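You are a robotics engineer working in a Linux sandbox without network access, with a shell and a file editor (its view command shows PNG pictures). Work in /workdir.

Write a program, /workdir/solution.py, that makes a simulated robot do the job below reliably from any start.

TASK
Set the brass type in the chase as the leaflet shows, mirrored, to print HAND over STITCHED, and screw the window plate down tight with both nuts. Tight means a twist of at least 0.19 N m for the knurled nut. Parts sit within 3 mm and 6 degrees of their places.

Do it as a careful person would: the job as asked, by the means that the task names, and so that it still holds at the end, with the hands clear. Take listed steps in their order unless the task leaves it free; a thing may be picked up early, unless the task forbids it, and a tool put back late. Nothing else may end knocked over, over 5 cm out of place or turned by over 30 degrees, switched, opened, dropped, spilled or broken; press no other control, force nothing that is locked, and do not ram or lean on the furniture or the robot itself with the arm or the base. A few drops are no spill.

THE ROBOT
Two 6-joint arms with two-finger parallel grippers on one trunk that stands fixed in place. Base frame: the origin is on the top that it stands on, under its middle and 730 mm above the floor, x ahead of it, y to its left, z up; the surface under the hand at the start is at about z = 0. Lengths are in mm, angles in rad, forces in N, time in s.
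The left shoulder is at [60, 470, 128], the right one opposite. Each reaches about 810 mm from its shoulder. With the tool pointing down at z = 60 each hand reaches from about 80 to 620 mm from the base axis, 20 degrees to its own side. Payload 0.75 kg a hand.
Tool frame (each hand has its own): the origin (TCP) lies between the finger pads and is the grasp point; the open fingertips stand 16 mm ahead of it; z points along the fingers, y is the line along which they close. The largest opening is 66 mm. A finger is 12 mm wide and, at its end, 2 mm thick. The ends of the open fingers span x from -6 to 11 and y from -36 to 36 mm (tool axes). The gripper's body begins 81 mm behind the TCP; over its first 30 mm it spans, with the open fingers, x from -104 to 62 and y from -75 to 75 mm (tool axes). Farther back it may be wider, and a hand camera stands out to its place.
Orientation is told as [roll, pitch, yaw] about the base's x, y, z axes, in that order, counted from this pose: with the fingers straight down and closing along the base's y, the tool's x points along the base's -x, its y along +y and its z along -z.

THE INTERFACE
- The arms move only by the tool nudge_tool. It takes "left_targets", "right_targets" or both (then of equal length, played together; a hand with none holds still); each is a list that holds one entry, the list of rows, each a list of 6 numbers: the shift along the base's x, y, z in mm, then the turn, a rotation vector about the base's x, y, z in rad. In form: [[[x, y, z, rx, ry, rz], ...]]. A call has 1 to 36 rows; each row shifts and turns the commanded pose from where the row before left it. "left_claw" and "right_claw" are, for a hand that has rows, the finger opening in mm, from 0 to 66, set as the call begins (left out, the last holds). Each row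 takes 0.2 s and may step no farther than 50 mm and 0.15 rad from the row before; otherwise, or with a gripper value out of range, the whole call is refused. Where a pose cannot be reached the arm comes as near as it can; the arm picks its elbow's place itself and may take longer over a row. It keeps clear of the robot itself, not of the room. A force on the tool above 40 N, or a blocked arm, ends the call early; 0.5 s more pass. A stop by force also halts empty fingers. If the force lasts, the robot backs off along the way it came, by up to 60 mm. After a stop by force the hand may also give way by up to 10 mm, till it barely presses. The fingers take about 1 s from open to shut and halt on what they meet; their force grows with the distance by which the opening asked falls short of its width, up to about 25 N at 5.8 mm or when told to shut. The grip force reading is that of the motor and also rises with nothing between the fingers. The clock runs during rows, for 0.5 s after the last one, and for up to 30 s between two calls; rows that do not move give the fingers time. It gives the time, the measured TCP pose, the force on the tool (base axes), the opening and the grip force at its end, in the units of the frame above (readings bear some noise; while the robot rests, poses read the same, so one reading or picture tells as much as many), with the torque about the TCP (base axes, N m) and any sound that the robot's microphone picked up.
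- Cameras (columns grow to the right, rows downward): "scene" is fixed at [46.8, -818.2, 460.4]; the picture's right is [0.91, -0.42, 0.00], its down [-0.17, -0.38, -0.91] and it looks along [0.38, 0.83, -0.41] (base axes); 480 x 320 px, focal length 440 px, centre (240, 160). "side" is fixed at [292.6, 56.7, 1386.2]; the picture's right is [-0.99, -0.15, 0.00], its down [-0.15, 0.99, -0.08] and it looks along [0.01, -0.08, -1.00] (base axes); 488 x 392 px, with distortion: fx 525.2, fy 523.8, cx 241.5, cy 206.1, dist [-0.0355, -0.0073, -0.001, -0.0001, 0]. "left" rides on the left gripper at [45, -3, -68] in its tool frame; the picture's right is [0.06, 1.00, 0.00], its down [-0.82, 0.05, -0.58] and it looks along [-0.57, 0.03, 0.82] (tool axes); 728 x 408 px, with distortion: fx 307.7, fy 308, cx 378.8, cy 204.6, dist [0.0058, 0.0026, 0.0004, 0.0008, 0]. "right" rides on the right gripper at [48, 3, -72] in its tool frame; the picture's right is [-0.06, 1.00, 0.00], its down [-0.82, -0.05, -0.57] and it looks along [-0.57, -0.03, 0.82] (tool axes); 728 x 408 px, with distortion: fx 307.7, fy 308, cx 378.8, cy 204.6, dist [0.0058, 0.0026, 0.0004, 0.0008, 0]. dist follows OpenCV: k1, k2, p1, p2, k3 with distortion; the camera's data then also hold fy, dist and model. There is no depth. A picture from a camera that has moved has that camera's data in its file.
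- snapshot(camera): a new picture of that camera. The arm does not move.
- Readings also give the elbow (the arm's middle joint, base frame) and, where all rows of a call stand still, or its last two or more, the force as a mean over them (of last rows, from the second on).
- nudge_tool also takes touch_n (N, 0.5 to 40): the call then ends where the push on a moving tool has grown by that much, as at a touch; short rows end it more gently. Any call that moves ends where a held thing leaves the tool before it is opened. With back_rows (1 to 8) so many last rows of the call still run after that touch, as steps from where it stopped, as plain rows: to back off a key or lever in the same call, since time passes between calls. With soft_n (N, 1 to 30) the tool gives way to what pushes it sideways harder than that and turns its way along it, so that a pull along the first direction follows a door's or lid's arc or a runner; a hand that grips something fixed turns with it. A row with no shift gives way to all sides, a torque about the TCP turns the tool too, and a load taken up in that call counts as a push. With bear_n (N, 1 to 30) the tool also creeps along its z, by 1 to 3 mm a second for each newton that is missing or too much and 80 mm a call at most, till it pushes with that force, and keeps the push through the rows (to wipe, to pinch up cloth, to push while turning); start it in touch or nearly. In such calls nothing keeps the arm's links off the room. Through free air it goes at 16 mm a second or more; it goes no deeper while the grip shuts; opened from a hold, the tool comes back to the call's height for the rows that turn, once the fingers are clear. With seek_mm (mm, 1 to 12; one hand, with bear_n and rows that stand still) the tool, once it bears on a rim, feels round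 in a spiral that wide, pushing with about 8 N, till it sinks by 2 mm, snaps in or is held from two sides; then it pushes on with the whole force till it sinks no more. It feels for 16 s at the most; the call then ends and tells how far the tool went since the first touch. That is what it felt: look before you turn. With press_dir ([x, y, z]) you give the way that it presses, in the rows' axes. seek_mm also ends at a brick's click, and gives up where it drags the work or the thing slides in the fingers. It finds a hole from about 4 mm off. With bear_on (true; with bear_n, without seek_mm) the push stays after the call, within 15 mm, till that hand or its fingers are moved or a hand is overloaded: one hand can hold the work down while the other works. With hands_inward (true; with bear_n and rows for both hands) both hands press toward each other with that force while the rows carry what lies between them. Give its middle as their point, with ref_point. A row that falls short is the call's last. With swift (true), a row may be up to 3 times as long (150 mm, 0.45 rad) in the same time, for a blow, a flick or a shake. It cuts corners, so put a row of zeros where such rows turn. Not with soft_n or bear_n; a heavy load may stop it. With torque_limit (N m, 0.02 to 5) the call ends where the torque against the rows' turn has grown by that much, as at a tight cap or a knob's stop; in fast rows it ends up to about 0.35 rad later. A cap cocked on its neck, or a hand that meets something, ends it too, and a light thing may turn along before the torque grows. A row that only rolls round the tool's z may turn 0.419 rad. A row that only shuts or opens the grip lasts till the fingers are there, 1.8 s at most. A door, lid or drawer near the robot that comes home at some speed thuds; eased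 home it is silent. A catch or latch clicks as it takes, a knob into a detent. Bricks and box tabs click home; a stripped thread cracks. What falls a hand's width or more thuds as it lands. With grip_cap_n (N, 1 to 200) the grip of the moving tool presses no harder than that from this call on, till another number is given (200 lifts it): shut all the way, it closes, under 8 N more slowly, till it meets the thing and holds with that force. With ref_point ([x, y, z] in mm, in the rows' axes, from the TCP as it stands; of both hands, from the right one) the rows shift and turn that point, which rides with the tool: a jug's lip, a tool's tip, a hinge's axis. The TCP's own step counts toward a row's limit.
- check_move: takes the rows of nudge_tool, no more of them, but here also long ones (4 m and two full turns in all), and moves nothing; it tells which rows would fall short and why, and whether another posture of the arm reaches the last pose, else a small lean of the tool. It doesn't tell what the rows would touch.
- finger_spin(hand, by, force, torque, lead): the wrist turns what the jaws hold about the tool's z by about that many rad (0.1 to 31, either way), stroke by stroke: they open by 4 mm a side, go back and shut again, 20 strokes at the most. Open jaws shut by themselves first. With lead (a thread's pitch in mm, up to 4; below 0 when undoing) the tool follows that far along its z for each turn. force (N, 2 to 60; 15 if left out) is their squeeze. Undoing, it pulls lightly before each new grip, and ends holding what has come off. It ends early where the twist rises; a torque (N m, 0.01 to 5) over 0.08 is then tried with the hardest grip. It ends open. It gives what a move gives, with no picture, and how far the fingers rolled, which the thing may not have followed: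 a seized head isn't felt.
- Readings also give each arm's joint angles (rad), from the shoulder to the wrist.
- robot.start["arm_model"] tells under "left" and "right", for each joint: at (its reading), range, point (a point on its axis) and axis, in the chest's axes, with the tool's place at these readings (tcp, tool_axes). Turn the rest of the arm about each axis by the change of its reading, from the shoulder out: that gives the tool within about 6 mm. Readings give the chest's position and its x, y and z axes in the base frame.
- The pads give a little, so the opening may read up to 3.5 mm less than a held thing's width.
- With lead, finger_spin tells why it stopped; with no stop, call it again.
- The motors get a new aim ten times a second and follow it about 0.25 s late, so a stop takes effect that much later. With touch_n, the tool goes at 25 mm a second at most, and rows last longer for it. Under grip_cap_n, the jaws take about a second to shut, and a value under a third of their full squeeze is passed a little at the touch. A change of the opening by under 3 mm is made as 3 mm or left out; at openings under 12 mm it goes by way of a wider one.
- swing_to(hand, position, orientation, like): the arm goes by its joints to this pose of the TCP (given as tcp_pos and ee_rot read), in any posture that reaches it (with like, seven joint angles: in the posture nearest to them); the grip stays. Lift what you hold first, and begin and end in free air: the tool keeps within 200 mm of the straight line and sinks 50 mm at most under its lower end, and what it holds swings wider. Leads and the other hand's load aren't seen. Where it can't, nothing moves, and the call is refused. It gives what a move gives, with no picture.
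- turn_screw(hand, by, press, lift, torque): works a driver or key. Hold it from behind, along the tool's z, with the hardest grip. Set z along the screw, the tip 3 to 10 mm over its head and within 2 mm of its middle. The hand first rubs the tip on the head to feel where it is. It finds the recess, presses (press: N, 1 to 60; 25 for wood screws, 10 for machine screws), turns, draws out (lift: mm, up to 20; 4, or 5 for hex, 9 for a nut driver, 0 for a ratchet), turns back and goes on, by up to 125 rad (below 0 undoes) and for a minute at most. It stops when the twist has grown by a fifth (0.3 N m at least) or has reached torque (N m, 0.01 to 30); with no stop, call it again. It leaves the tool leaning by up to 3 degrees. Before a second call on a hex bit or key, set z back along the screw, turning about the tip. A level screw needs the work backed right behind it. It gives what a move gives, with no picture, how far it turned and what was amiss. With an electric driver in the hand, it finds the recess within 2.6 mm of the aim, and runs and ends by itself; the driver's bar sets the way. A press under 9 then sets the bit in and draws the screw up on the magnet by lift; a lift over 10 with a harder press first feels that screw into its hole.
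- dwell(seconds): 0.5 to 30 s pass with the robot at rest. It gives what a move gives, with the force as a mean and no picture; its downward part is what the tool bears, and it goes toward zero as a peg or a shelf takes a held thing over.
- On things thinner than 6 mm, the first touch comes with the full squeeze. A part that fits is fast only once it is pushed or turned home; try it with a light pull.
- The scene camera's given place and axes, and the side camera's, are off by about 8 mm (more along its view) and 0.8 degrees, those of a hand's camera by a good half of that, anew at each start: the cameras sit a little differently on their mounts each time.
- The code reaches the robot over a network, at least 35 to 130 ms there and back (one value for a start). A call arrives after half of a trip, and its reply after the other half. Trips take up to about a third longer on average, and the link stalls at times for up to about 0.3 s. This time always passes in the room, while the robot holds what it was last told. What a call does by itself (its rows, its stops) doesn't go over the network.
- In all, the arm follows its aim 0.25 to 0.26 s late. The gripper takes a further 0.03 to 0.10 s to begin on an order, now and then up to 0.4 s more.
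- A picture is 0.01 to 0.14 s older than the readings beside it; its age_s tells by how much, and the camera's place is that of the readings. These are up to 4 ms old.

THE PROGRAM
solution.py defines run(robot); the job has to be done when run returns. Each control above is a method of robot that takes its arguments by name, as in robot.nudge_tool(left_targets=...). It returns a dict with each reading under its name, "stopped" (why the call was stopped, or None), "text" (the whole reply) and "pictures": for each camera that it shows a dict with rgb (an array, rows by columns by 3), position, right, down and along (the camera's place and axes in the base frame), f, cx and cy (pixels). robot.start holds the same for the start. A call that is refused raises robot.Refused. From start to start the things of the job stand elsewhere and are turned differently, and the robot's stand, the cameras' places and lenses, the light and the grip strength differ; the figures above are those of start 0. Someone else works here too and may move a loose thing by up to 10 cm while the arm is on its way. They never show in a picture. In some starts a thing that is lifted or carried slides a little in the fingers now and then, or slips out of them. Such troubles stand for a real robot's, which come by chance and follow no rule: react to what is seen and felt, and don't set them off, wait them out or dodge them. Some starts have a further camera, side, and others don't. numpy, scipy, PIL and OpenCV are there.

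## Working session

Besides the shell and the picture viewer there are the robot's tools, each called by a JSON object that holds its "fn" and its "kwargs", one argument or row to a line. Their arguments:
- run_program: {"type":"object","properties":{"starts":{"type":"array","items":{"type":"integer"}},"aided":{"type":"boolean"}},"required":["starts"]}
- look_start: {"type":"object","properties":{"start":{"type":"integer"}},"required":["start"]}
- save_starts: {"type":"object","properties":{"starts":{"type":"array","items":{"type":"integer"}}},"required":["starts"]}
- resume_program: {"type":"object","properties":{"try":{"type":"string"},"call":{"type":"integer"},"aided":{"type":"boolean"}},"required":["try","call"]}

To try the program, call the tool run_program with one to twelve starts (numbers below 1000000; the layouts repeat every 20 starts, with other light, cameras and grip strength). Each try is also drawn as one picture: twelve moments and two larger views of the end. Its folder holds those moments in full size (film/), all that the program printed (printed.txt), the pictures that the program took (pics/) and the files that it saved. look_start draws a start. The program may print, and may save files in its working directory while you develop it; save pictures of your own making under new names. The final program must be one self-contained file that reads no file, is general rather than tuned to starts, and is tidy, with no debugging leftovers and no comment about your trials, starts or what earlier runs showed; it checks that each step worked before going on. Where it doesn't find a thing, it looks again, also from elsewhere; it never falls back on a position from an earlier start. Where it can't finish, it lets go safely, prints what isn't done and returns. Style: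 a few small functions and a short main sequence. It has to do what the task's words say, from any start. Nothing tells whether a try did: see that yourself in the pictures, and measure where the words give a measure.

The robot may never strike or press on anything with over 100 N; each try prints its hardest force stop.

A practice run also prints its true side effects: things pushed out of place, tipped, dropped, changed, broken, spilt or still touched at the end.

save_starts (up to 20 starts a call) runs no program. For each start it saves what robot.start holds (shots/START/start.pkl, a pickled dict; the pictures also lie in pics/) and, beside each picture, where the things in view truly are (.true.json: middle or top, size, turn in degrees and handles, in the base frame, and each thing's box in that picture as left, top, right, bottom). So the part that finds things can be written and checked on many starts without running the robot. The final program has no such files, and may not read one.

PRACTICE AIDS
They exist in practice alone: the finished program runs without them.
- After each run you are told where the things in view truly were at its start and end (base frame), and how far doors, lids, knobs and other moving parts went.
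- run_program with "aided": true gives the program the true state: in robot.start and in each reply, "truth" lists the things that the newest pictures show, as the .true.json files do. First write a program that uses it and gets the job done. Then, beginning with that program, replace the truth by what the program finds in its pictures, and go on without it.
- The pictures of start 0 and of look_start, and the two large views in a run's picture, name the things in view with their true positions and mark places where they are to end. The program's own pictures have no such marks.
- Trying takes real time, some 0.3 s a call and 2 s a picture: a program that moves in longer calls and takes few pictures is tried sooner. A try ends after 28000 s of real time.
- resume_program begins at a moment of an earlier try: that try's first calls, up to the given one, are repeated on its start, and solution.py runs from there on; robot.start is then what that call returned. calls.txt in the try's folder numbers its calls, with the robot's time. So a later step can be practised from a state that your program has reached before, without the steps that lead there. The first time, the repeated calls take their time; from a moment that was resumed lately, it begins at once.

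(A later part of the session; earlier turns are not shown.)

```bash
cd /workdir && cat src/f_arm.py src/g_bench.py
```

```text
# ---------------------------------------------------------------- the arms

TRAVEL = 110  # the height at which the hands move about
FULL = 200  # the cap that leaves the grip its full force


class Arm:
    """One arm. Its poses are the hand's: level when the fingers point down, x away from the camera, z up."""

    USED = [0, 1, 3, 4, 5, 6]

    def __init__(self, robot, hand):
        self.robot, self.hand, self.side = robot, hand, 1 if hand == "left" else -1
        model = robot.start["arm_model"][hand]
        chest = frame(np.transpose(robot.start["chest axes"]), robot.start["chest position"])
        self.at, self.ranges = np.array(model["at"])[self.USED], np.array(model["range"])[self.USED]
        self.points = apply(chest, model["point"])[self.USED]
        self.axes = unit(np.array(model["axis"])[self.USED] @ chest[:3, :3].T)
        self.home = chest @ frame(rot(rotvec(np.transpose(model["tool_axes"]))), model["tcp"]) @ turn(Y * PI)
        self.read(robot.start)
        self.mount = self.given_mount = inv(self.pose) @ camera_pose(robot.start["pictures"][hand])
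        self.aim, self.plan, self.way, self.held = self.pose, self.joints, np.zeros(6), None

    def read(self, reply):
        self.reply, self.opening = reply, reply[self.hand + "_opening"]
        axes = Rotation.from_euler("xyz", reply[self.hand + "_ee_rot"]).as_matrix()
        self.pose = frame(axes, reply[self.hand + "_tcp_pos"])
        self.joints = self.solve(self.pose, np.array(reply[self.hand + "_joint angles"])[self.USED])

    def forward(self, joints):
        """The hand's pose at these joint angles, and its Jacobian."""
        pose, axes, points = np.eye(4), [], []
        for axis, point, angle in zip(self.axes, self.points, joints - self.at):
            axes.append(pose[:3, :3] @ axis)
            points.append(apply(pose, point))
            spin = rot(axis * angle)
            pose = pose @ frame(spin, point - spin @ point)
        pose = pose @ self.home
        return pose, np.c_[np.cross(axes, pose[:3, 3] - points), axes].T

    def solve(self, pose, near=None):
        """Joint angles for the pose: close to those given, or else with the elbow up and the wrist unwound."""
        if near is None:
            out = pose[:2, 3] + 200 * pose[:2, 2] - self.points[0, :2]
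            bearing, first = (np.arctan2(v[1], v[0]) for v in (out, self.home[:2, 3] - self.points[0, :2]))
            near = np.array([self.at[0] + (bearing - first) * self.axes[0, 2], 0.3, 1.2, 0, 1.6, 0])
            reached, jacobian = self.forward(near)
            near[5] = wrap(heading(pose) - heading(reached)) * np.sign(jacobian[5, 5])
        joints, weights = np.array(near, float), np.array([1, 1, 1, 200, 200, 200])
        for _ in range(30):
            reached, jacobian = self.forward(joints)
            error, jacobian = between(reached, pose) * weights, jacobian * weights[:, None]
            if norm(error) < 0.002:
                break
            step = np.linalg.solve(jacobian.T @ jacobian + 4 * np.eye(6), jacobian.T @ error)
            joints += step * min(1, 0.4 / abs(step).max())
        return joints

    def winding(self, pose=None):
        """The last joint's angle, now or at a pose, counted anticlockwise about the hand's z."""
        return (self.joints if pose is None else self.solve(pose))[5] * np.sign(self.axes[5] @ self.home[:3, 2])

    def strain(self, poses):
        """How awkward each pose is for the arm: 0 if it is easy, without end if it is near a joint's limit."""
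        upper, fore, hand = norm(np.diff([*self.points[[1, 2, 4]], self.home[:3, 3]], axis=0))
        wrist = poses[..., :3, 3] + hand * poses[..., :3, 2] - self.points[1]
        bend = np.arccos(np.clip((norm(wrist) ** 2 - upper ** 2 - fore ** 2) / (2 * upper * fore), -1, 1))
        slope = (np.arcsin(unit(wrist)[..., 2]) - bend / 2)[..., None]
        forearm = np.einsum("...i,...ij", unit(wrist * (1, 1, 0)) * np.cos(slope) + Z * np.sin(slope), poses[..., :3, :3])
        roll, pitch = abs(np.arctan2(forearm[..., 1], forearm[..., 0])), np.arccos(-forearm[..., 2])
        easy = (bend > 0.3) & (bend < 2.7) & (slope[..., 0] + bend > 0.27) & (pitch < 2.1) & (roll < 2.8)
        return np.where(easy, 0.6 * np.maximum(0.75 - bend, 0) + np.maximum(bend - 2.3, 0) + 0.02 * roll ** 2, np.inf)

    def reaches(self, *goals):
        """Whether the hand gets to the last of these poses without meeting the robot itself."""
        if min(norm(goals[-1][:2, 3] - post) for post in (self.points[1, :2], 0)) > 260:
            return True
        poses = [self.aim, *[self.forward(joints)[0] for joints in self.route(self.joints, goals[0], 45)][3::4], *goals]
        rows = [between(a, b).tolist() for a, b in zip(poses, poses[1:])]
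        short = self.robot.check_move(**{self.hand + "_targets": [rows]})["text"].split("(")[0]
        return str(len(rows)) not in short.replace(",", " ").split()

    def lag(self, joints, way):
        """How far friction and weight leave each joint behind its aim when it moves that way."""
        reach = abs(self.forward(joints)[1][2, 1])
        return np.where(way > 0, [4, 0, 3, 3, 4, 4], [-3, -0.095 * reach, -17, -3, -5, -4]) / 1000

    def route(self, joints, goal, pace):
        """Joint angles along a straight line to the goal, the wrist turning the way that it has room for."""
        start, end = self.forward(joints)[0], self.solve(goal)
        count = int(max(norm(goal[:3, 3] - start[:3, 3]) / pace, abs(end - joints)[3:].max() / 0.14)) + 1
        for share in np.arange(1, count + 1) / count:
            blend = joints + share * (end - joints)
            place = start[:3, 3] + share * (goal[:3, 3] - start[:3, 3])
            yield self.solve(frame(self.forward(blend)[0][:3, :3], place), blend)

    def push(self, *goals, pace=10, opening=None):
        """Go on from the last goal, whether or not something has held the hand back."""
        lag, aims = self.solve(self.aim, self.plan) - self.plan, []
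        for goal in goals:
            for joints in list(self.route(self.plan, goal, pace)):
                step = joints - self.plan
                way = np.where(abs(step) > 0.001, np.sign(step), self.way)
                fresh = (way != self.way) | (abs(step) > 0.02)
                lag = np.where(fresh, self.lag(joints, way), lag)
                if not aims and (fresh & (abs(step) < 0.02))[1:3].any():
                    aims.append(self.forward(self.plan + lag)[0])
                aims.append(self.forward(joints + lag)[0])
                self.plan, self.way = joints, way
        self.send(aims, opening)

    def go(self, *goals, pace=45, opening=None):
        """Move through free air from where the hand is."""
        if norm(between(self.aim, self.pose)[3:]) > 0.35:
            self.swing(self.rest(self.joints), self.joints)
        self.plan = self.joints
        self.push(*goals, pace=pace, opening=opening)

    def travel(self, goal, opening=None):
        """Go over the top of everything, and make the aim known again if the arm has fallen short."""
        high = [shift(z=TRAVEL - pose[2, 3]) @ pose for pose in (self.pose, goal) if pose[2, 3] < TRAVEL - 15]
        self.go(*(high if norm(goal[:2, 3] - self.pose[:2, 3]) > 20 else []), goal, goal, opening=opening)
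        if norm(between(self.pose, goal) * [1, 1, 1, 200, 200, 200]) > 20:
            self.swing(goal)

    def settle(self, goal, within=1.0, tries=4):
        for _ in range(tries):
            if norm(between(self.pose, goal) * [1, 1, 0.6, 40, 40, 70]) < within:
                break
            self.go(goal)

    def rest(self, joints, lowering=0.5):
        """The aim that leaves the joints at these angles, with no urge to creep."""
        return self.forward(joints + lowering * self.lag(joints, 1) + (1 - lowering) * self.lag(joints, -1))[0]

    def relax(self, goal=None, lowering=0.5):
        """Aim at where the hand is, or at a goal close by, so that it presses on nothing."""
        self.plan, self.way = self.joints if goal is None else self.solve(goal, self.joints), np.zeros(6)
        self.send([self.rest(self.plan, lowering)])

    def send(self, aims, opening=None, **options):
        rows = []
        for aim in aims:
            step = between(self.aim, aim)
            count = int(max(norm(step[:3]) / 49, norm(step[3:]) / 0.148)) + 1
            rows += [(step / count).tolist()] * count
            self.aim = aim
        claw = {} if opening is None else {self.hand + "_claw": opening}
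        for first in range(0, len(rows), 36):
            self.read(self.robot.nudge_tool(**{self.hand + "_targets": [rows[first:first + 36]]}, **claw, **options))
            if self.reply["stopped"]:
                self.aim = self.pose
                raise Trouble(self.reply["stopped"])

    def grip(self, opening, **options):
        self.send([self.aim] * 2, opening, **options)

    def roll(self, angle, pace=0.41, **options):
        """Turn the last joint alone; why it was stopped, if it was."""
        count = int(abs(angle) / pace) + 1
        rows = [[0, 0, 0, *(self.aim[:3, 2] * angle / count).tolist()]] * count
        self.read(self.robot.nudge_tool(**{self.hand + "_targets": [rows]}, **options))
        self.aim, stopped = self.aim @ turn(Z * angle), self.reply["stopped"]
        if stopped:
            self.aim = self.pose
            self.swing(self.rest(self.joints), self.joints)
        return stopped or ""

    def swing(self, goal, near=None):
        """Go by the joints, which also makes the aim known again."""
        angles, joints = Rotation.from_matrix(goal[:3, :3]).as_euler("xyz").tolist(), self.solve(goal, near)
        like = np.insert(joints, 2, 0).tolist()
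        self.read(self.robot.swing_to(hand=self.hand, position=goal[:3, 3].tolist(), orientation=angles, like=like))
        self.plan, self.way, self.aim = joints, np.zeros(6), goal

    def view(self, picture):
        return View(picture, camera_pose(picture) @ inv(self.given_mount), self.mount)

    def look(self):
        return self.view(self.robot.snapshot(camera=self.hand)["pictures"][self.hand]).hide_fingers(self.opening)

    def park(self):
        self.swing(upright(230, 380 * self.side, 250, 0))

    def calibrate(self):
        """Find where the camera truly sits, from the start's picture and from the parking place."""
        first = find_mount(self.view(self.robot.start["pictures"][self.hand]), self.opening)
        self.park()
        second = find_mount(self.view(self.robot.snapshot(camera=self.hand)["pictures"][self.hand]), self.opening)
        self.mount = max(first, second, key=lambda result: result[1])[0]


# ---------------------------------------------------------------- the bench

MAT = 15.0
SPOTS = grid(np.arange(120, 521, 20), np.arange(-400, 401, 20), [MAT])
DISC = np.array([point for point in grid(np.arange(-36, 37, 9), np.arange(-36, 37, 9), [0]) if norm(point) < 38])


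class Bench:
    """The two arms, and what is known of the things before them."""

    def __init__(self, robot):
        self.arms = [Arm(robot, hand) for hand in HANDS]
        self.arm, self.chase, self.count, self.surveys = None, None, 0, 0
        self.things, self.failed, self.on_stud = [], [], False
        self.free, self.green = np.zeros(len(SPOTS), bool), np.zeros(len(SPOTS), bool)

    def use(self, arm):
        if self.arm not in (None, arm):
            self.arm.travel(shift(z=max(0, 160 - self.arm.pose[2, 3])) @ self.arm.pose)
            self.arm.park()
        self.arm = arm

    def viewpoints(self):
        """Arms and poses from which the whole table shows; they differ from one survey to the next."""
        back, aside, height = [(0, 0, 220), (40, 40, 170), (15, -25, 190)][self.surveys % 3]
        self.surveys += 1
        rows = [(130, 0.3), (170 + back, 0), (255 + back, 0), (340 + back, 0), (400, -0.15)]
        return [(arm, shift(x, arm.side * y, height) @ turn(Y * pitch)) for arm in self.arms
                for y, order in ((320 + aside, 1), (135 + aside, -1)) for x, pitch in rows[::order]]

    def pictures(self, viewpoints):
        for arm, pose in viewpoints:
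            self.use(arm)
            arm.travel(pose, None if arm.held else 66)
            yield arm.look()

    def survey(self):
        """Look at everything afresh."""
        views = list(self.pictures(self.viewpoints()))
        chase, share = find_flat(views, CHASES[self.count])
        if share < 0.55:
            raise Trouble("the chase was not found")
        self.chase, self.things = chase, []
        for view in views:
            self.note_room(view)
        for view in views:
            self.note_things(view)
        if self.count <= len(TYPE):
            plate, share = find_flat(views, SHAPES[PLATE])
            self.things += [Thing(PLATE, plate, share)] * bool(share > 0.5)

    def note_room(self, view):
        """Note where the mat is, and where it is bare."""
        seen = view.mat(SPOTS[:, None] + DISC)
        near = norm(SPOTS - view.eye) < 2 * (view.eye[2] - MAT)
        covered, bare = (seen < 0).sum(1) > 1, (seen > 0).mean(1) > 0.8
        self.free = np.where(near & (covered | bare), ~covered, self.free)
        self.green |= near & (view.mat(SPOTS) > 0) & ((seen > 0).mean(1) > 0.3)

    def behind_mat(self, point):
        """Whether the point lies beyond the mat's far edge, where the leaflet stands."""
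        edge = SPOTS[self.green & (abs(SPOTS[:, 1] - np.clip(point[1], -150, 150)) < 50), 0]
        return point[0] > edge.max(initial=0) + 45 + 0.2 * max(0, abs(point[1]) - 150)

    def note_things(self, view, around=None):
        """Add the loose things in the picture to those known. Around the given point they replace the old ones."""
        chase, margin = self.chase, 45
        if view.shows(view.project(apply(chase, grid([-100, -50, 0, 50, 100], [-30, 30], [0])))).any():
            pose, share, count = locate(view, CHASES[self.count], chase, 33)
            if share > 0.55 and count > 100:
                chase, margin = pose, 0

        def loose(point):
            mounted = [seat[:3, 3] for name, seat in zip(PARTS[:self.count], SEATS) if name != PLATE]
            return not self.behind_mat(point) and all(norm((apply(inv(chase), point) - place)[:2]) > 10 + margin
                                                      for place in mounted)

        def wanted(point):
            return loose(point) and (around is None or norm(point[:2] - around[:2]) < 120)

        blocks = find_blocks(view, wanted) if self.count < len(TYPE) else []
        seen = [thing for thing in blocks + find_nuts(view, wanted) if loose(middle_of(thing))]
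        unmatched = [thing for thing in self.things if thing.name != PLATE]
        for thing in sorted(seen, key=lambda new: min([apart(new, old) for old in unmatched], default=0)):
            old = min(unmatched, key=lambda old: apart(thing, old), default=None)
            if old is not None and apart(thing, old) < 45:
                unmatched = [other for other in unmatched if other is not old]
                if around is None and worth(old) > worth(thing):
                    continue
                self.forget(old)
            self.things.append(thing)
        if around is not None:
            self.forget(*[old for old in unmatched if self.in_plain_sight(old, view)
                          and norm(middle_of(old)[:2] - around[:2]) < 100])
            self.chase = chase if norm(chase[:2, 3] - self.chase[:2, 3]) > 20 else self.chase
        return seen

    @staticmethod
    def in_plain_sight(thing, view):
        return view.shows(view.project(middle_of(thing) + DISC * 0.7)).all()

    def forget(self, *things):
        self.things = [thing for thing in self.things if not any(thing is other for other in things)]

    def views_near(self, point):
        """Pictures from all viewpoints, beginning with those nearest to the point."""
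        return self.pictures(sorted(self.viewpoints(), key=lambda viewpoint: (
            viewpoint[0].side * point[1] < 0, norm(viewpoint[1][:2, 3] - point[:2]))))

    def find_chase(self):
        holder = self.arm
        for view in self.views_near(self.chase[:3, 3]):
            pose, share = find_flat([view], CHASES[self.count])
            if share > 0.6 and view.shows(view.project(apply(pose, grid([-110, 0, 110], [-30, 30], [0])))).mean() > 0.6:
                self.chase = pose
                break
        self.use(holder)

    def search_for(self, names, near):
        """Look around, beginning where the thing was last known, till one with any of these names shows."""
        if PLATE in names:
            return self.survey()
        for view in self.views_near(near):
            self.note_room(view)
            self.note_things(view)
            if any(thing.name in names and thing.quality > 0.77 for thing in self.things):
                return

    def under(self, thing):
        """The chase as a body in a picture, if the thing is at the seat that comes next."""
        near = norm(thing.pose[:2, 3] - (self.chase @ SEATS[self.count])[:2, 3]) < 12
        return [(CHASES[self.count], self.chase)] * int(near)

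    def obstacles(self, thing):
        """Boxes that the hand keeps clear of when it goes for the thing: the pose and half the size of each."""
        boxes = [(np.eye(4), (45, 45, 20)), (np.eye(4), (22, 22, 600)), (self.chase @ shift(z=-8), (118, 38, 8))]
        boxes += [(shift(*arm.points[1, :2]), size) for arm in self.arms for size in ((85, 85, 20), (55, 55, 160))]
        boxes += [(self.chase @ seat @ shift(z=12), (7.5, 7, 12)) for seat in SEATS[:min(self.count, len(TYPE))]]
        boxes += [(self.chase @ shift(x, 0, 6), (3, 3, 7)) for x in (-STUD, STUD)]
        for other in self.things:
            if other.name == PLATE != thing.name or norm(middle_of(other)[:2] - middle_of(thing)[:2]) > 10:
                size = {NUT: (13, 13, 4.5), PLATE: (113, 29, 2)}.get(other.name, (7.2, 9, 12))
                boxes.append((frame(other.pose[:3, :3], middle_of(other)), size))
        return boxes


def apart(a, b):
    """How unlikely it is that two sightings are of the same thing."""
    return norm(middle_of(a)[:2] - middle_of(b)[:2]) + 29 * (a.name != b.name)


def worth(thing):
    """How far a sighting is to be trusted."""
    return thing.quality - (norm(middle_of(thing) - thing.view.eye) / 2000 if thing.view else 0.3)
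```

```bash
cd /workdir && cat src/h_plan.py src/i_move.py
```

```text
# ---------------------------------------------------------------- choosing a grip

# hold: the hand's pose in the thing's frame; lean: about the closing axis when it lets go; None if that rights it.
Grip = namedtuple("Grip", "cost arm thing hold opening lean direct")
LEANS = np.radians([0, 10, -10, 20, -20, 32, -32])
PAD = shift(3.5, 0, 11)
HOVER, DETOUR = 65, 3.0
HOUSING = np.array([[x, y, z] for z, reach in ((81, 104), (104, 125), (170, 125)) for x, y in [
    (reach, 0), (reach - 8, 30), (reach - 8, -30), (50, 65), (50, -65), (0, 75), (0, -75), (-45, 55), (-45, -55),
    (-62, 0)]] + [[-58, 20, 58], [-58, -20, 58]])


def finger_points(opening, heights=(0, 7, 14, 24)):
    return np.array([[x, side * (opening / 2 + y), h - 16] for h in heights for side in (-1, 1)
                     for x in (-8.9 - 0.18 * h, -3.8, 1.3 + 0.37 * h) for y in (0, 2 + 0.45 * h)])


def crowding(hands, opening, boxes, floor):
    """How close the open hand comes to the boxes at each pose: 0 with room to spare, high if it would touch."""
    local = np.vstack([finger_points(opening), HOUSING])
    margin = np.where(local[:, 2] > 40, 7, 0)
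    points = local @ hands[:, :3, :3].transpose(0, 2, 1) + hands[:, None, :3, 3]
    gaps = np.where(margin, points[..., 2] - floor - MAT, 99)
    for pose, size in boxes:
        near = norm(hands[:, :2, 3] - pose[:2, 3]) < 220 + size[0]
        gaps[near] = np.minimum(gaps[near], norm(np.maximum(abs(apply(inv(pose), points[near])) - size, 0)))
    return np.interp((gaps - margin).min(1), [-7, 0, 2.5, 8], [12, 6, 0.6, 0])


def effort(arm, hands):
    return np.maximum(arm.strain(hands), arm.strain(hands @ shift(z=HOVER)))


def twins(thing):
    """The thing in each pose in which it looks the same."""
    if thing.name != NUT:
        turns = [turn(Z * half) for half in (0, PI)[:1 + (thing.name in HALF_WAY_ROUND)]]
    elif stands(thing):
        turns = [turn(Z * angle) for angle in np.arange(6) * PI / 6]
    else:
        level = np.arctan2(thing.pose[2, 1], thing.pose[2, 0])
        turns = [turn(Z * (level + angle)) @ turn(Y * half) for angle in (0, -0.45, 0.45) for half in (0, PI)]
    return [thing._replace(pose=thing.pose @ step) for step in turns]


def holds(thing):
    """The ways in which the fingers can take the thing: hold, width and lean."""
    pose, floor, round_ = thing.pose, corners(thing)[:, 2].min(), thing.name == NUT
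    widths = {NUT: (None, 26, 9), PLATE: (None, 57.6, None)}.get(thing.name, (14.5, 14, 23))
    for axis, width in enumerate(widths):
        if width is None or abs(pose[2, axis]) > 0.45:
            continue
        for closing in (pose[:3, axis], -pose[:3, axis]):
            up = pose[:3, 2] if stands(thing) else unit(Z - closing * closing[2])
            for lean in LEANS:
                axes = np.c_[np.cross(closing, up), closing, up] @ rot(Y * lean)
                if round_ or thing.name == PLATE:
                    pad = apply(pose, Z * (2.5 - 0.7 * round_)) - 2 * axes[:, 0] * round_ if stands(thing) else pose[:3, 3]
                elif stands(thing):
                    aside = -2.8 - 8 * max(0, axes[:, 2] @ pose[:3, 0]) if axis == 1 else 0
                    pad = apply(pose, (aside, 0, body_top(thing.name) - 4.6))
                else:
                    pad = apply(pose, Z * (12.5 if axis < 2 else 11))
                hand = frame(axes, pad) @ PAD
                clear = floor + 2 - 0.7 * round_ - apply(hand, finger_points(width, [0]))[:, 2].min()
                yield inv(pose) @ shift(z=max(0, clear) * (thing.name != PLATE)) @ hand, width, lean


def fit_to_set(name, hold, slack=0):
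    """Whether a thing so held can go straight to its place, without the fingers meeting the type."""
    limit = {NUT: 0.12, PLATE: 0.45}.get(name, 0.65)
    if abs(hold[1, 1]) < 0.95 or hold[2, 2] < np.cos(limit):
        return False
    if name in (NUT, PLATE):
        return abs(hold[0, 3]) < (5 if name == NUT else 25)
    fingers = apply(hold, finger_points(0, np.arange(0, 20, 1.5)))
    beside = fingers[fingers[:, 2] < body_top(name) + 0.5]
    return len(beside) > 36 and beside[:, 0].max() < 6.5 + slack and beside[:, 2].min() > 5.5


def righting(hold):
    """The lean that brings a thing so held nearest to upright, and the tilt that is then left."""
    tilt = np.arctan2(hold[2, 0], hold[2, 2])
    lean = np.clip(-tilt, -0.66, 0.58)
    return lean, tilt + lean


def grips(bench, thing, seat):
    """All grips on the thing, with what each costs apart from reaching it."""
    for twin in twins(thing):
        for hold, width, lean in holds(twin):
            left = righting(hold)[1]
            tips = 1.0 if thing.name == NUT else 0.55 if twin.pose[2, 2] > -0.7 else 2.0
            rights = abs(hold[2, 1]) < 0.3 and -0.01 < left < tips
            for arm in bench.arms:
                at_seat = effort(arm, bench.chase @ seat @ hold) if fit_to_set(thing.name, hold) else np.inf
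                direct = at_seat < np.inf if stands(thing) else rights
                onward = DETOUR if not direct else at_seat + 0.2 * (hold[0, 0] < 0) if stands(thing) else 2 * left
                cost = onward + abs(lean) + abs((twin.pose @ hold)[2, 1]) + 0.05 * (arm is not bench.arm)
                yield Grip(cost, arm, twin, hold, min(width + 14, 66), None if rights else lean, direct)


def mat_crowding(grip):
    """How close a finger comes to the mat's edge, if the thing lies on the table beside it."""
    view, floor = grip.thing.view, corners(grip.thing)[:, 2].min()
    if view is None or grip.thing.name == PLATE or floor > 12:
        return 0
    ring = view.mat(np.c_[circle(24) + middle_of(grip.thing)[:2], np.full(20, floor + MAT)])
    if (ring > 0).sum() > (0.55 if floor > 7 else 0.8) * (ring != 0).sum():
        return 0
    fingers = apply(grip.thing.pose @ grip.hold, finger_points(grip.opening, np.arange(0, 25, 3)))
    for gap, cost in ((0, 6), (1.5, 3), (3, 1.5), (4.5, 0.5)):
        low = fingers[fingers[:, 2] < floor + MAT + gap] * (1, 1, 0) + Z * (floor + MAT)
        if len(low) and (view.mat(low[:, None] + np.pad(circle(gap, corners=8), ((0, 0), (0, 1)))) > 0).any():
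            return cost
    return 0


def resting_place(bench, grip, seat):
    """The best place on the mat for a thing held by this grip: cost, the hand's pose there and the thing at rest."""
    lean, left = righting(grip.hold) if grip.lean is None else (grip.lean, 0)
    held = grip.thing._replace(pose=turn(Y * lean) @ inv(grip.hold), view=None)
    hand = shift(*-middle_of(held)[:2], -corners(held)[:, 2].min()) @ turn(Y * lean)
    rested = held._replace(pose=turn(-Y * wrap(left, PI / 2)) @ held.pose)
    rested = rested._replace(pose=shift(*-middle_of(rested)[:2], -corners(rested)[:, 2].min()) @ rested.pose)
    places = np.array([upright(*spot, yaw) for spot in SPOTS[bench.free] for yaw in np.arange(12) * PI / 6]).reshape(-1, 4, 4)
    cost = effort(grip.arm, places @ hand) + norm(places[:, :3, 3] - (bench.chase @ seat)[:3, 3]) / 1000
    best = np.argsort(cost)[:min(500, np.isfinite(cost).sum())]
    if not len(best):
        return np.inf, None, None
    places, cost, boxes = places[best], cost[best], bench.obstacles(grip.thing)
    onward = np.full(len(places), DETOUR)
    for then in grips(bench, rested, seat):
        if then.direct:
            hands = places @ then.thing.pose @ then.hold
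            price = then.cost + effort(then.arm, hands)
            better = price < onward
            price[better] += crowding(hands[better], then.opening, boxes, MAT)
            onward = np.minimum(onward, price)
    cost += onward + crowding(places @ hand, grip.opening, boxes, MAT)
    return cost.min(), places[cost.argmin()] @ hand, rested._replace(pose=places[cost.argmin()] @ rested.pose)


def reachable(grip):
    hand = grip.thing.pose @ grip.hold
    return grip.arm.reaches(hand @ shift(z=HOVER), hand @ shift(z=-4))


def poised(bench, grip):
    """Whether the hand in use is turned about as it is for this grip."""
    return grip.arm is bench.arm and norm(between(grip.arm.pose, grip.thing.pose @ grip.hold)[3:]) < 0.45


def choose_grip(bench, thing, seat, inertia=0.0):
    """The best grip on the thing: one that takes it to its seat or rights it, or else leads to such a one."""
    boxes, floor, options = bench.obstacles(thing), corners(thing)[:, 2].min(), {}
    for grip in grips(bench, thing, seat):
        hand = grip.thing.pose @ grip.hold
        cost = grip.cost + effort(grip.arm, hand) + inertia * (not poised(bench, grip))
        if cost < np.inf:
            cost += 2 * sum(norm(between(hand, tried) * [1, 1, 1, 100, 100, 100]) < 30 for tried in bench.failed)
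            for narrow in (0, 5)[:2 - (thing.name == PLATE)]:
                grip = grip._replace(opening=grip.opening - narrow)
                room = crowding(hand[None], grip.opening, boxes, floor)[0] + mat_crowding(grip)
                options.setdefault((grip.arm, *hand.round(2).flat), []).append(grip._replace(cost=cost + room + narrow / 25))
    options = sorted((min(same, key=lambda grip: grip.cost) for same in options.values()), key=lambda grip: grip.cost)
    best = np.inf, None
    for count, grip in enumerate(filter(reachable, options)):
        if grip.cost + 0.5 * (not grip.direct) >= best[0] or count == 16:
            break
        onward = 0 if grip.direct else min(resting_place(bench, grip, seat)[0], 99)
        best = min(best, (grip.cost + onward, grip), key=lambda pair: pair[0])
    return best[1]


# ---------------------------------------------------------------- taking and putting down

def refit(view, thing, reach, others=()):
    """The thing as it shows in a new picture, if it is within reach of where it was."""
    shape, free = SHAPES[thing.name], 0.001 if thing.name == NUT else 0.1
    if thing.name == PLATE:
        pose, share, count = locate(view, shape, thing.pose, reach, others)
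    else:
        guess = search(view, shape, thing.pose, (reach, reach, reach / 2), 1.5, others=others)[0]
        pose, share, count = fit(view, shape, guess, [8, 8, 8, .04, .04, free], others, axes=guess[:3, :3])
    if share < (0.4 if thing.name == NUT else 0.5) or count < 30:
        raise Trouble(f"the {title(thing.name)} is not where it was")
    return Thing(thing.name, pose, share, view)


def sight(bench, hint, grip):
    """Look at a known thing from just above; what really lies there, if anything."""
    bench.use(grip.arm)
    grip.arm.travel(grip.thing.pose @ grip.hold @ shift(-8, 0, HOVER), max(grip.opening, 50))
    view = grip.arm.look()
    bench.note_room(view)
    seen = bench.note_things(view, middle_of(hint))
    bench.forget(hint)
    seen = [thing for thing in seen if could_be(thing, hint.name) or hint.name == UNREAD != NUT != thing.name]
    seen = [thing for thing in seen if norm(middle_of(thing)[:2] - middle_of(hint)[:2]) < 60]
    if hint.name == PLATE or bench.under(hint) and all(apart(thing, hint) > 12 for thing in seen):
        seen = [refit(view, hint, 36 if hint.name == PLATE else 9, bench.under(hint))]
        bench.things += seen
    return min(seen, key=lambda thing: norm(middle_of(thing) - middle_of(hint)), default=None)


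def could_be(thing, name):
    """Whether it is the part of that name, or a block whose face does not show."""
    return thing.name == name or name in [*TYPE, UNREAD] and thing.name in (BLANK, UNREAD) and (
        thing.name == UNREAD or not stands(thing))


def close_in(bench, thing, name, seat):
    """Look at a known thing from where it is best taken; the grip for it, if it could be the named part."""
    for looks in range(6):
        grip = choose_grip(bench, thing, seat, 0.3 * looks ** 2)
        if grip is None:
            return bench.forget(thing)
        if looks and poised(bench, grip):
            return grip
        thing = sight(bench, thing, grip)
        if not (thing and could_be(thing, name)):
            return None


def find(bench, name, seat):
    """Bring a hand over a thing that could be the named part, searching if none is known; the grip for it."""
    searches, last = 0, bench.chase[:3, 3]
    for _ in range(20):
        hint = max((thing for thing in bench.things if could_be(thing, name)), default=None, key=lambda thing: (
            worth(thing) + 0.1 * stands(thing) + 0.2 * (thing.name == name)
            - norm(middle_of(thing) - (bench.chase @ seat)[:3, 3]) / 2000))
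        if hint:
            last, grip = middle_of(hint), close_in(bench, hint, name, seat)
            if grip:
                return grip
        elif searches < 3:
            searches += 1
            bench.search_for([name, UNREAD][:1 + (name in TYPE)], last)
    raise Unfinished(f"the {title(name)} was not found within reach")


def pick(bench, grip):
    """Close in on the thing by sight, take it and lift it."""
    arm, thing = grip.arm, grip.thing
    bench.failed.append(thing.pose @ grip.hold)
    up, reach = 18, 9
    for _ in range(6):
        goal = thing.pose @ grip.hold @ shift(z=up)
        arm.go(goal, pace=20 if reach > 5 else 9, opening=grip.opening)
        arm.settle(goal, 2 if up else 1.2, 2)
        thing = refit(arm.look(), thing, reach, bench.under(thing))
        off = abs((inv(thing.pose @ grip.hold) @ arm.pose)[:3, 3])
        if (off < (1.4, 2.5, 1.8)).all():
            break
        up, reach = 0 if off[1] < 3 and off[0] < 5 else min(up, 14), 4.5
    if (off > (3.5, 4, 3.5)).any():
        raise Trouble(f"the hand does not get to the {title(thing.name)}")
    arm.grip(0)
    if arm.opening < 6:
        raise Trouble("the fingers shut on nothing")
    bench.forget(*[other for other in bench.things if other.view is grip.thing.view
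                   and norm(middle_of(other) - middle_of(grip.thing)) < 5])
    centring = shift(y=-(inv(thing.pose @ grip.hold) @ arm.pose)[1, 3])
    arm.held = grip._replace(thing=thing, hold=inv(thing.pose) @ arm.pose @ centring)
    arm.go(shift(z=15) @ arm.pose, shift(z=HOVER) @ arm.pose, pace=20)
    bench.note_room(watch_held(arm))
    bench.failed.pop()


def watch_held(arm, others=()):
    """A new picture, with the hold brought up to date from it, and the held thing masked."""
    view, thing = arm.look(), arm.held.thing
    if arm.opening < 6:
        raise Trouble(f"the {title(thing.name)} is not in the fingers")
    shape, known, axes = HELD[thing.name], view.hand @ inv(arm.held.hold), view.hand[:3, :3]
    turns = {NUT: (.008, .002, .0002), PLATE: (.016, .012, .004)}.get(thing.name, (.004, .012, .004))
    spread = np.array([.5, .2, .5, *turns])
    pose, share, count = fit(view, shape, known, spread, others, (3, 2, 2), axes)
    pad, best = view.hand @ inv(PAD), 1.3 * share * count
    for lean in (0, 0.2, -0.2, 0.45, -0.45)[:1 if thing.name in (BLANK, NUT) else 5]:
        if share > 0.65:
            break
        guess = search(view, shape, pad @ turn(Y * lean) @ inv(pad) @ known, (6, 6, 6), 1.5, others=others)[0]
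        result = fit(view, shape, guess, 5 * spread, others, (4, 3, 2, 2), axes)
        aside = abs(between(known, result[0])[:3] @ axes[:, 1])
        if result[1] > 0.5 and result[1] * result[2] > best and aside < 2.5:
            (pose, share, count), best = result, result[1] * result[2]
    arm.held = arm.held._replace(thing=thing._replace(pose=pose, quality=share), hold=inv(pose) @ view.hand)
    if thing.name != PLATE:
        view.hide(view.silhouette(arm.held.thing))
    return view


def lower(arm, goal):
    """Go down to about the goal in short steps, till the held thing rests on something."""
    arm.go(goal @ shift(z=14), shift(z=14) @ goal, pace=20)
    for z in range(9, -20, -5):
        before = arm.pose[2, 3]
        arm.push(shift(z=z) @ goal, pace=3)
        if before - arm.pose[2, 3] < 2 and arm.pose[2, 3] - goal[2, 3] - z > 4:
            break


def let_go(arm, opening):
    arm.relax(lowering=0.8)
    arm.grip(opening)
    arm.held = None
    arm.go(arm.pose @ shift(z=18), arm.pose @ shift(z=HOVER - 10), pace=14)


def put_aside(bench, seat):
    """Put the held thing on a bare part of the mat, upright if it can be, for a better grip."""
    arm = bench.arm
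    for _ in range(5):
        _, hand, rested = resting_place(bench, arm.held, seat)
        if hand is None:
            raise Unfinished("there is no room on the mat")
        if norm(between(arm.pose, hand @ shift(z=HOVER)) * [1, 1, 1, 100, 100, 100]) < 35:
            break
        arm.travel(hand @ shift(z=HOVER))
        bench.note_room(watch_held(arm))
    opening = arm.held.opening
    lower(arm, hand)
    let_go(arm, opening)
    bench.things.append(rested._replace(quality=1))


def regain(bench):
    """After trouble: lift the hand clear, make its aim known again, and note where a lost thing should be."""
    arm = bench.arm
    below = arm.pose[:3, 3] * (1, 1, 0) + Z * MAT
    if arm.held and arm.opening < 6:
        bench.things.append(Thing(arm.held.thing.name, upright(*below, heading(arm.held.thing.pose))))
        arm.held = None
    opening = None if arm.held else min(max(arm.opening + 10, 23), 66)
    arm.send([arm.aim] * 4 + [shift(z=max(20, TRAVEL - arm.pose[2, 3])) @ arm.aim], opening, grip_cap_n=FULL)
    arm.swing(arm.rest(arm.joints), arm.joints)
    if arm.joints[4] < 0.1:  # the wrist has flipped over
        arm.park()
```

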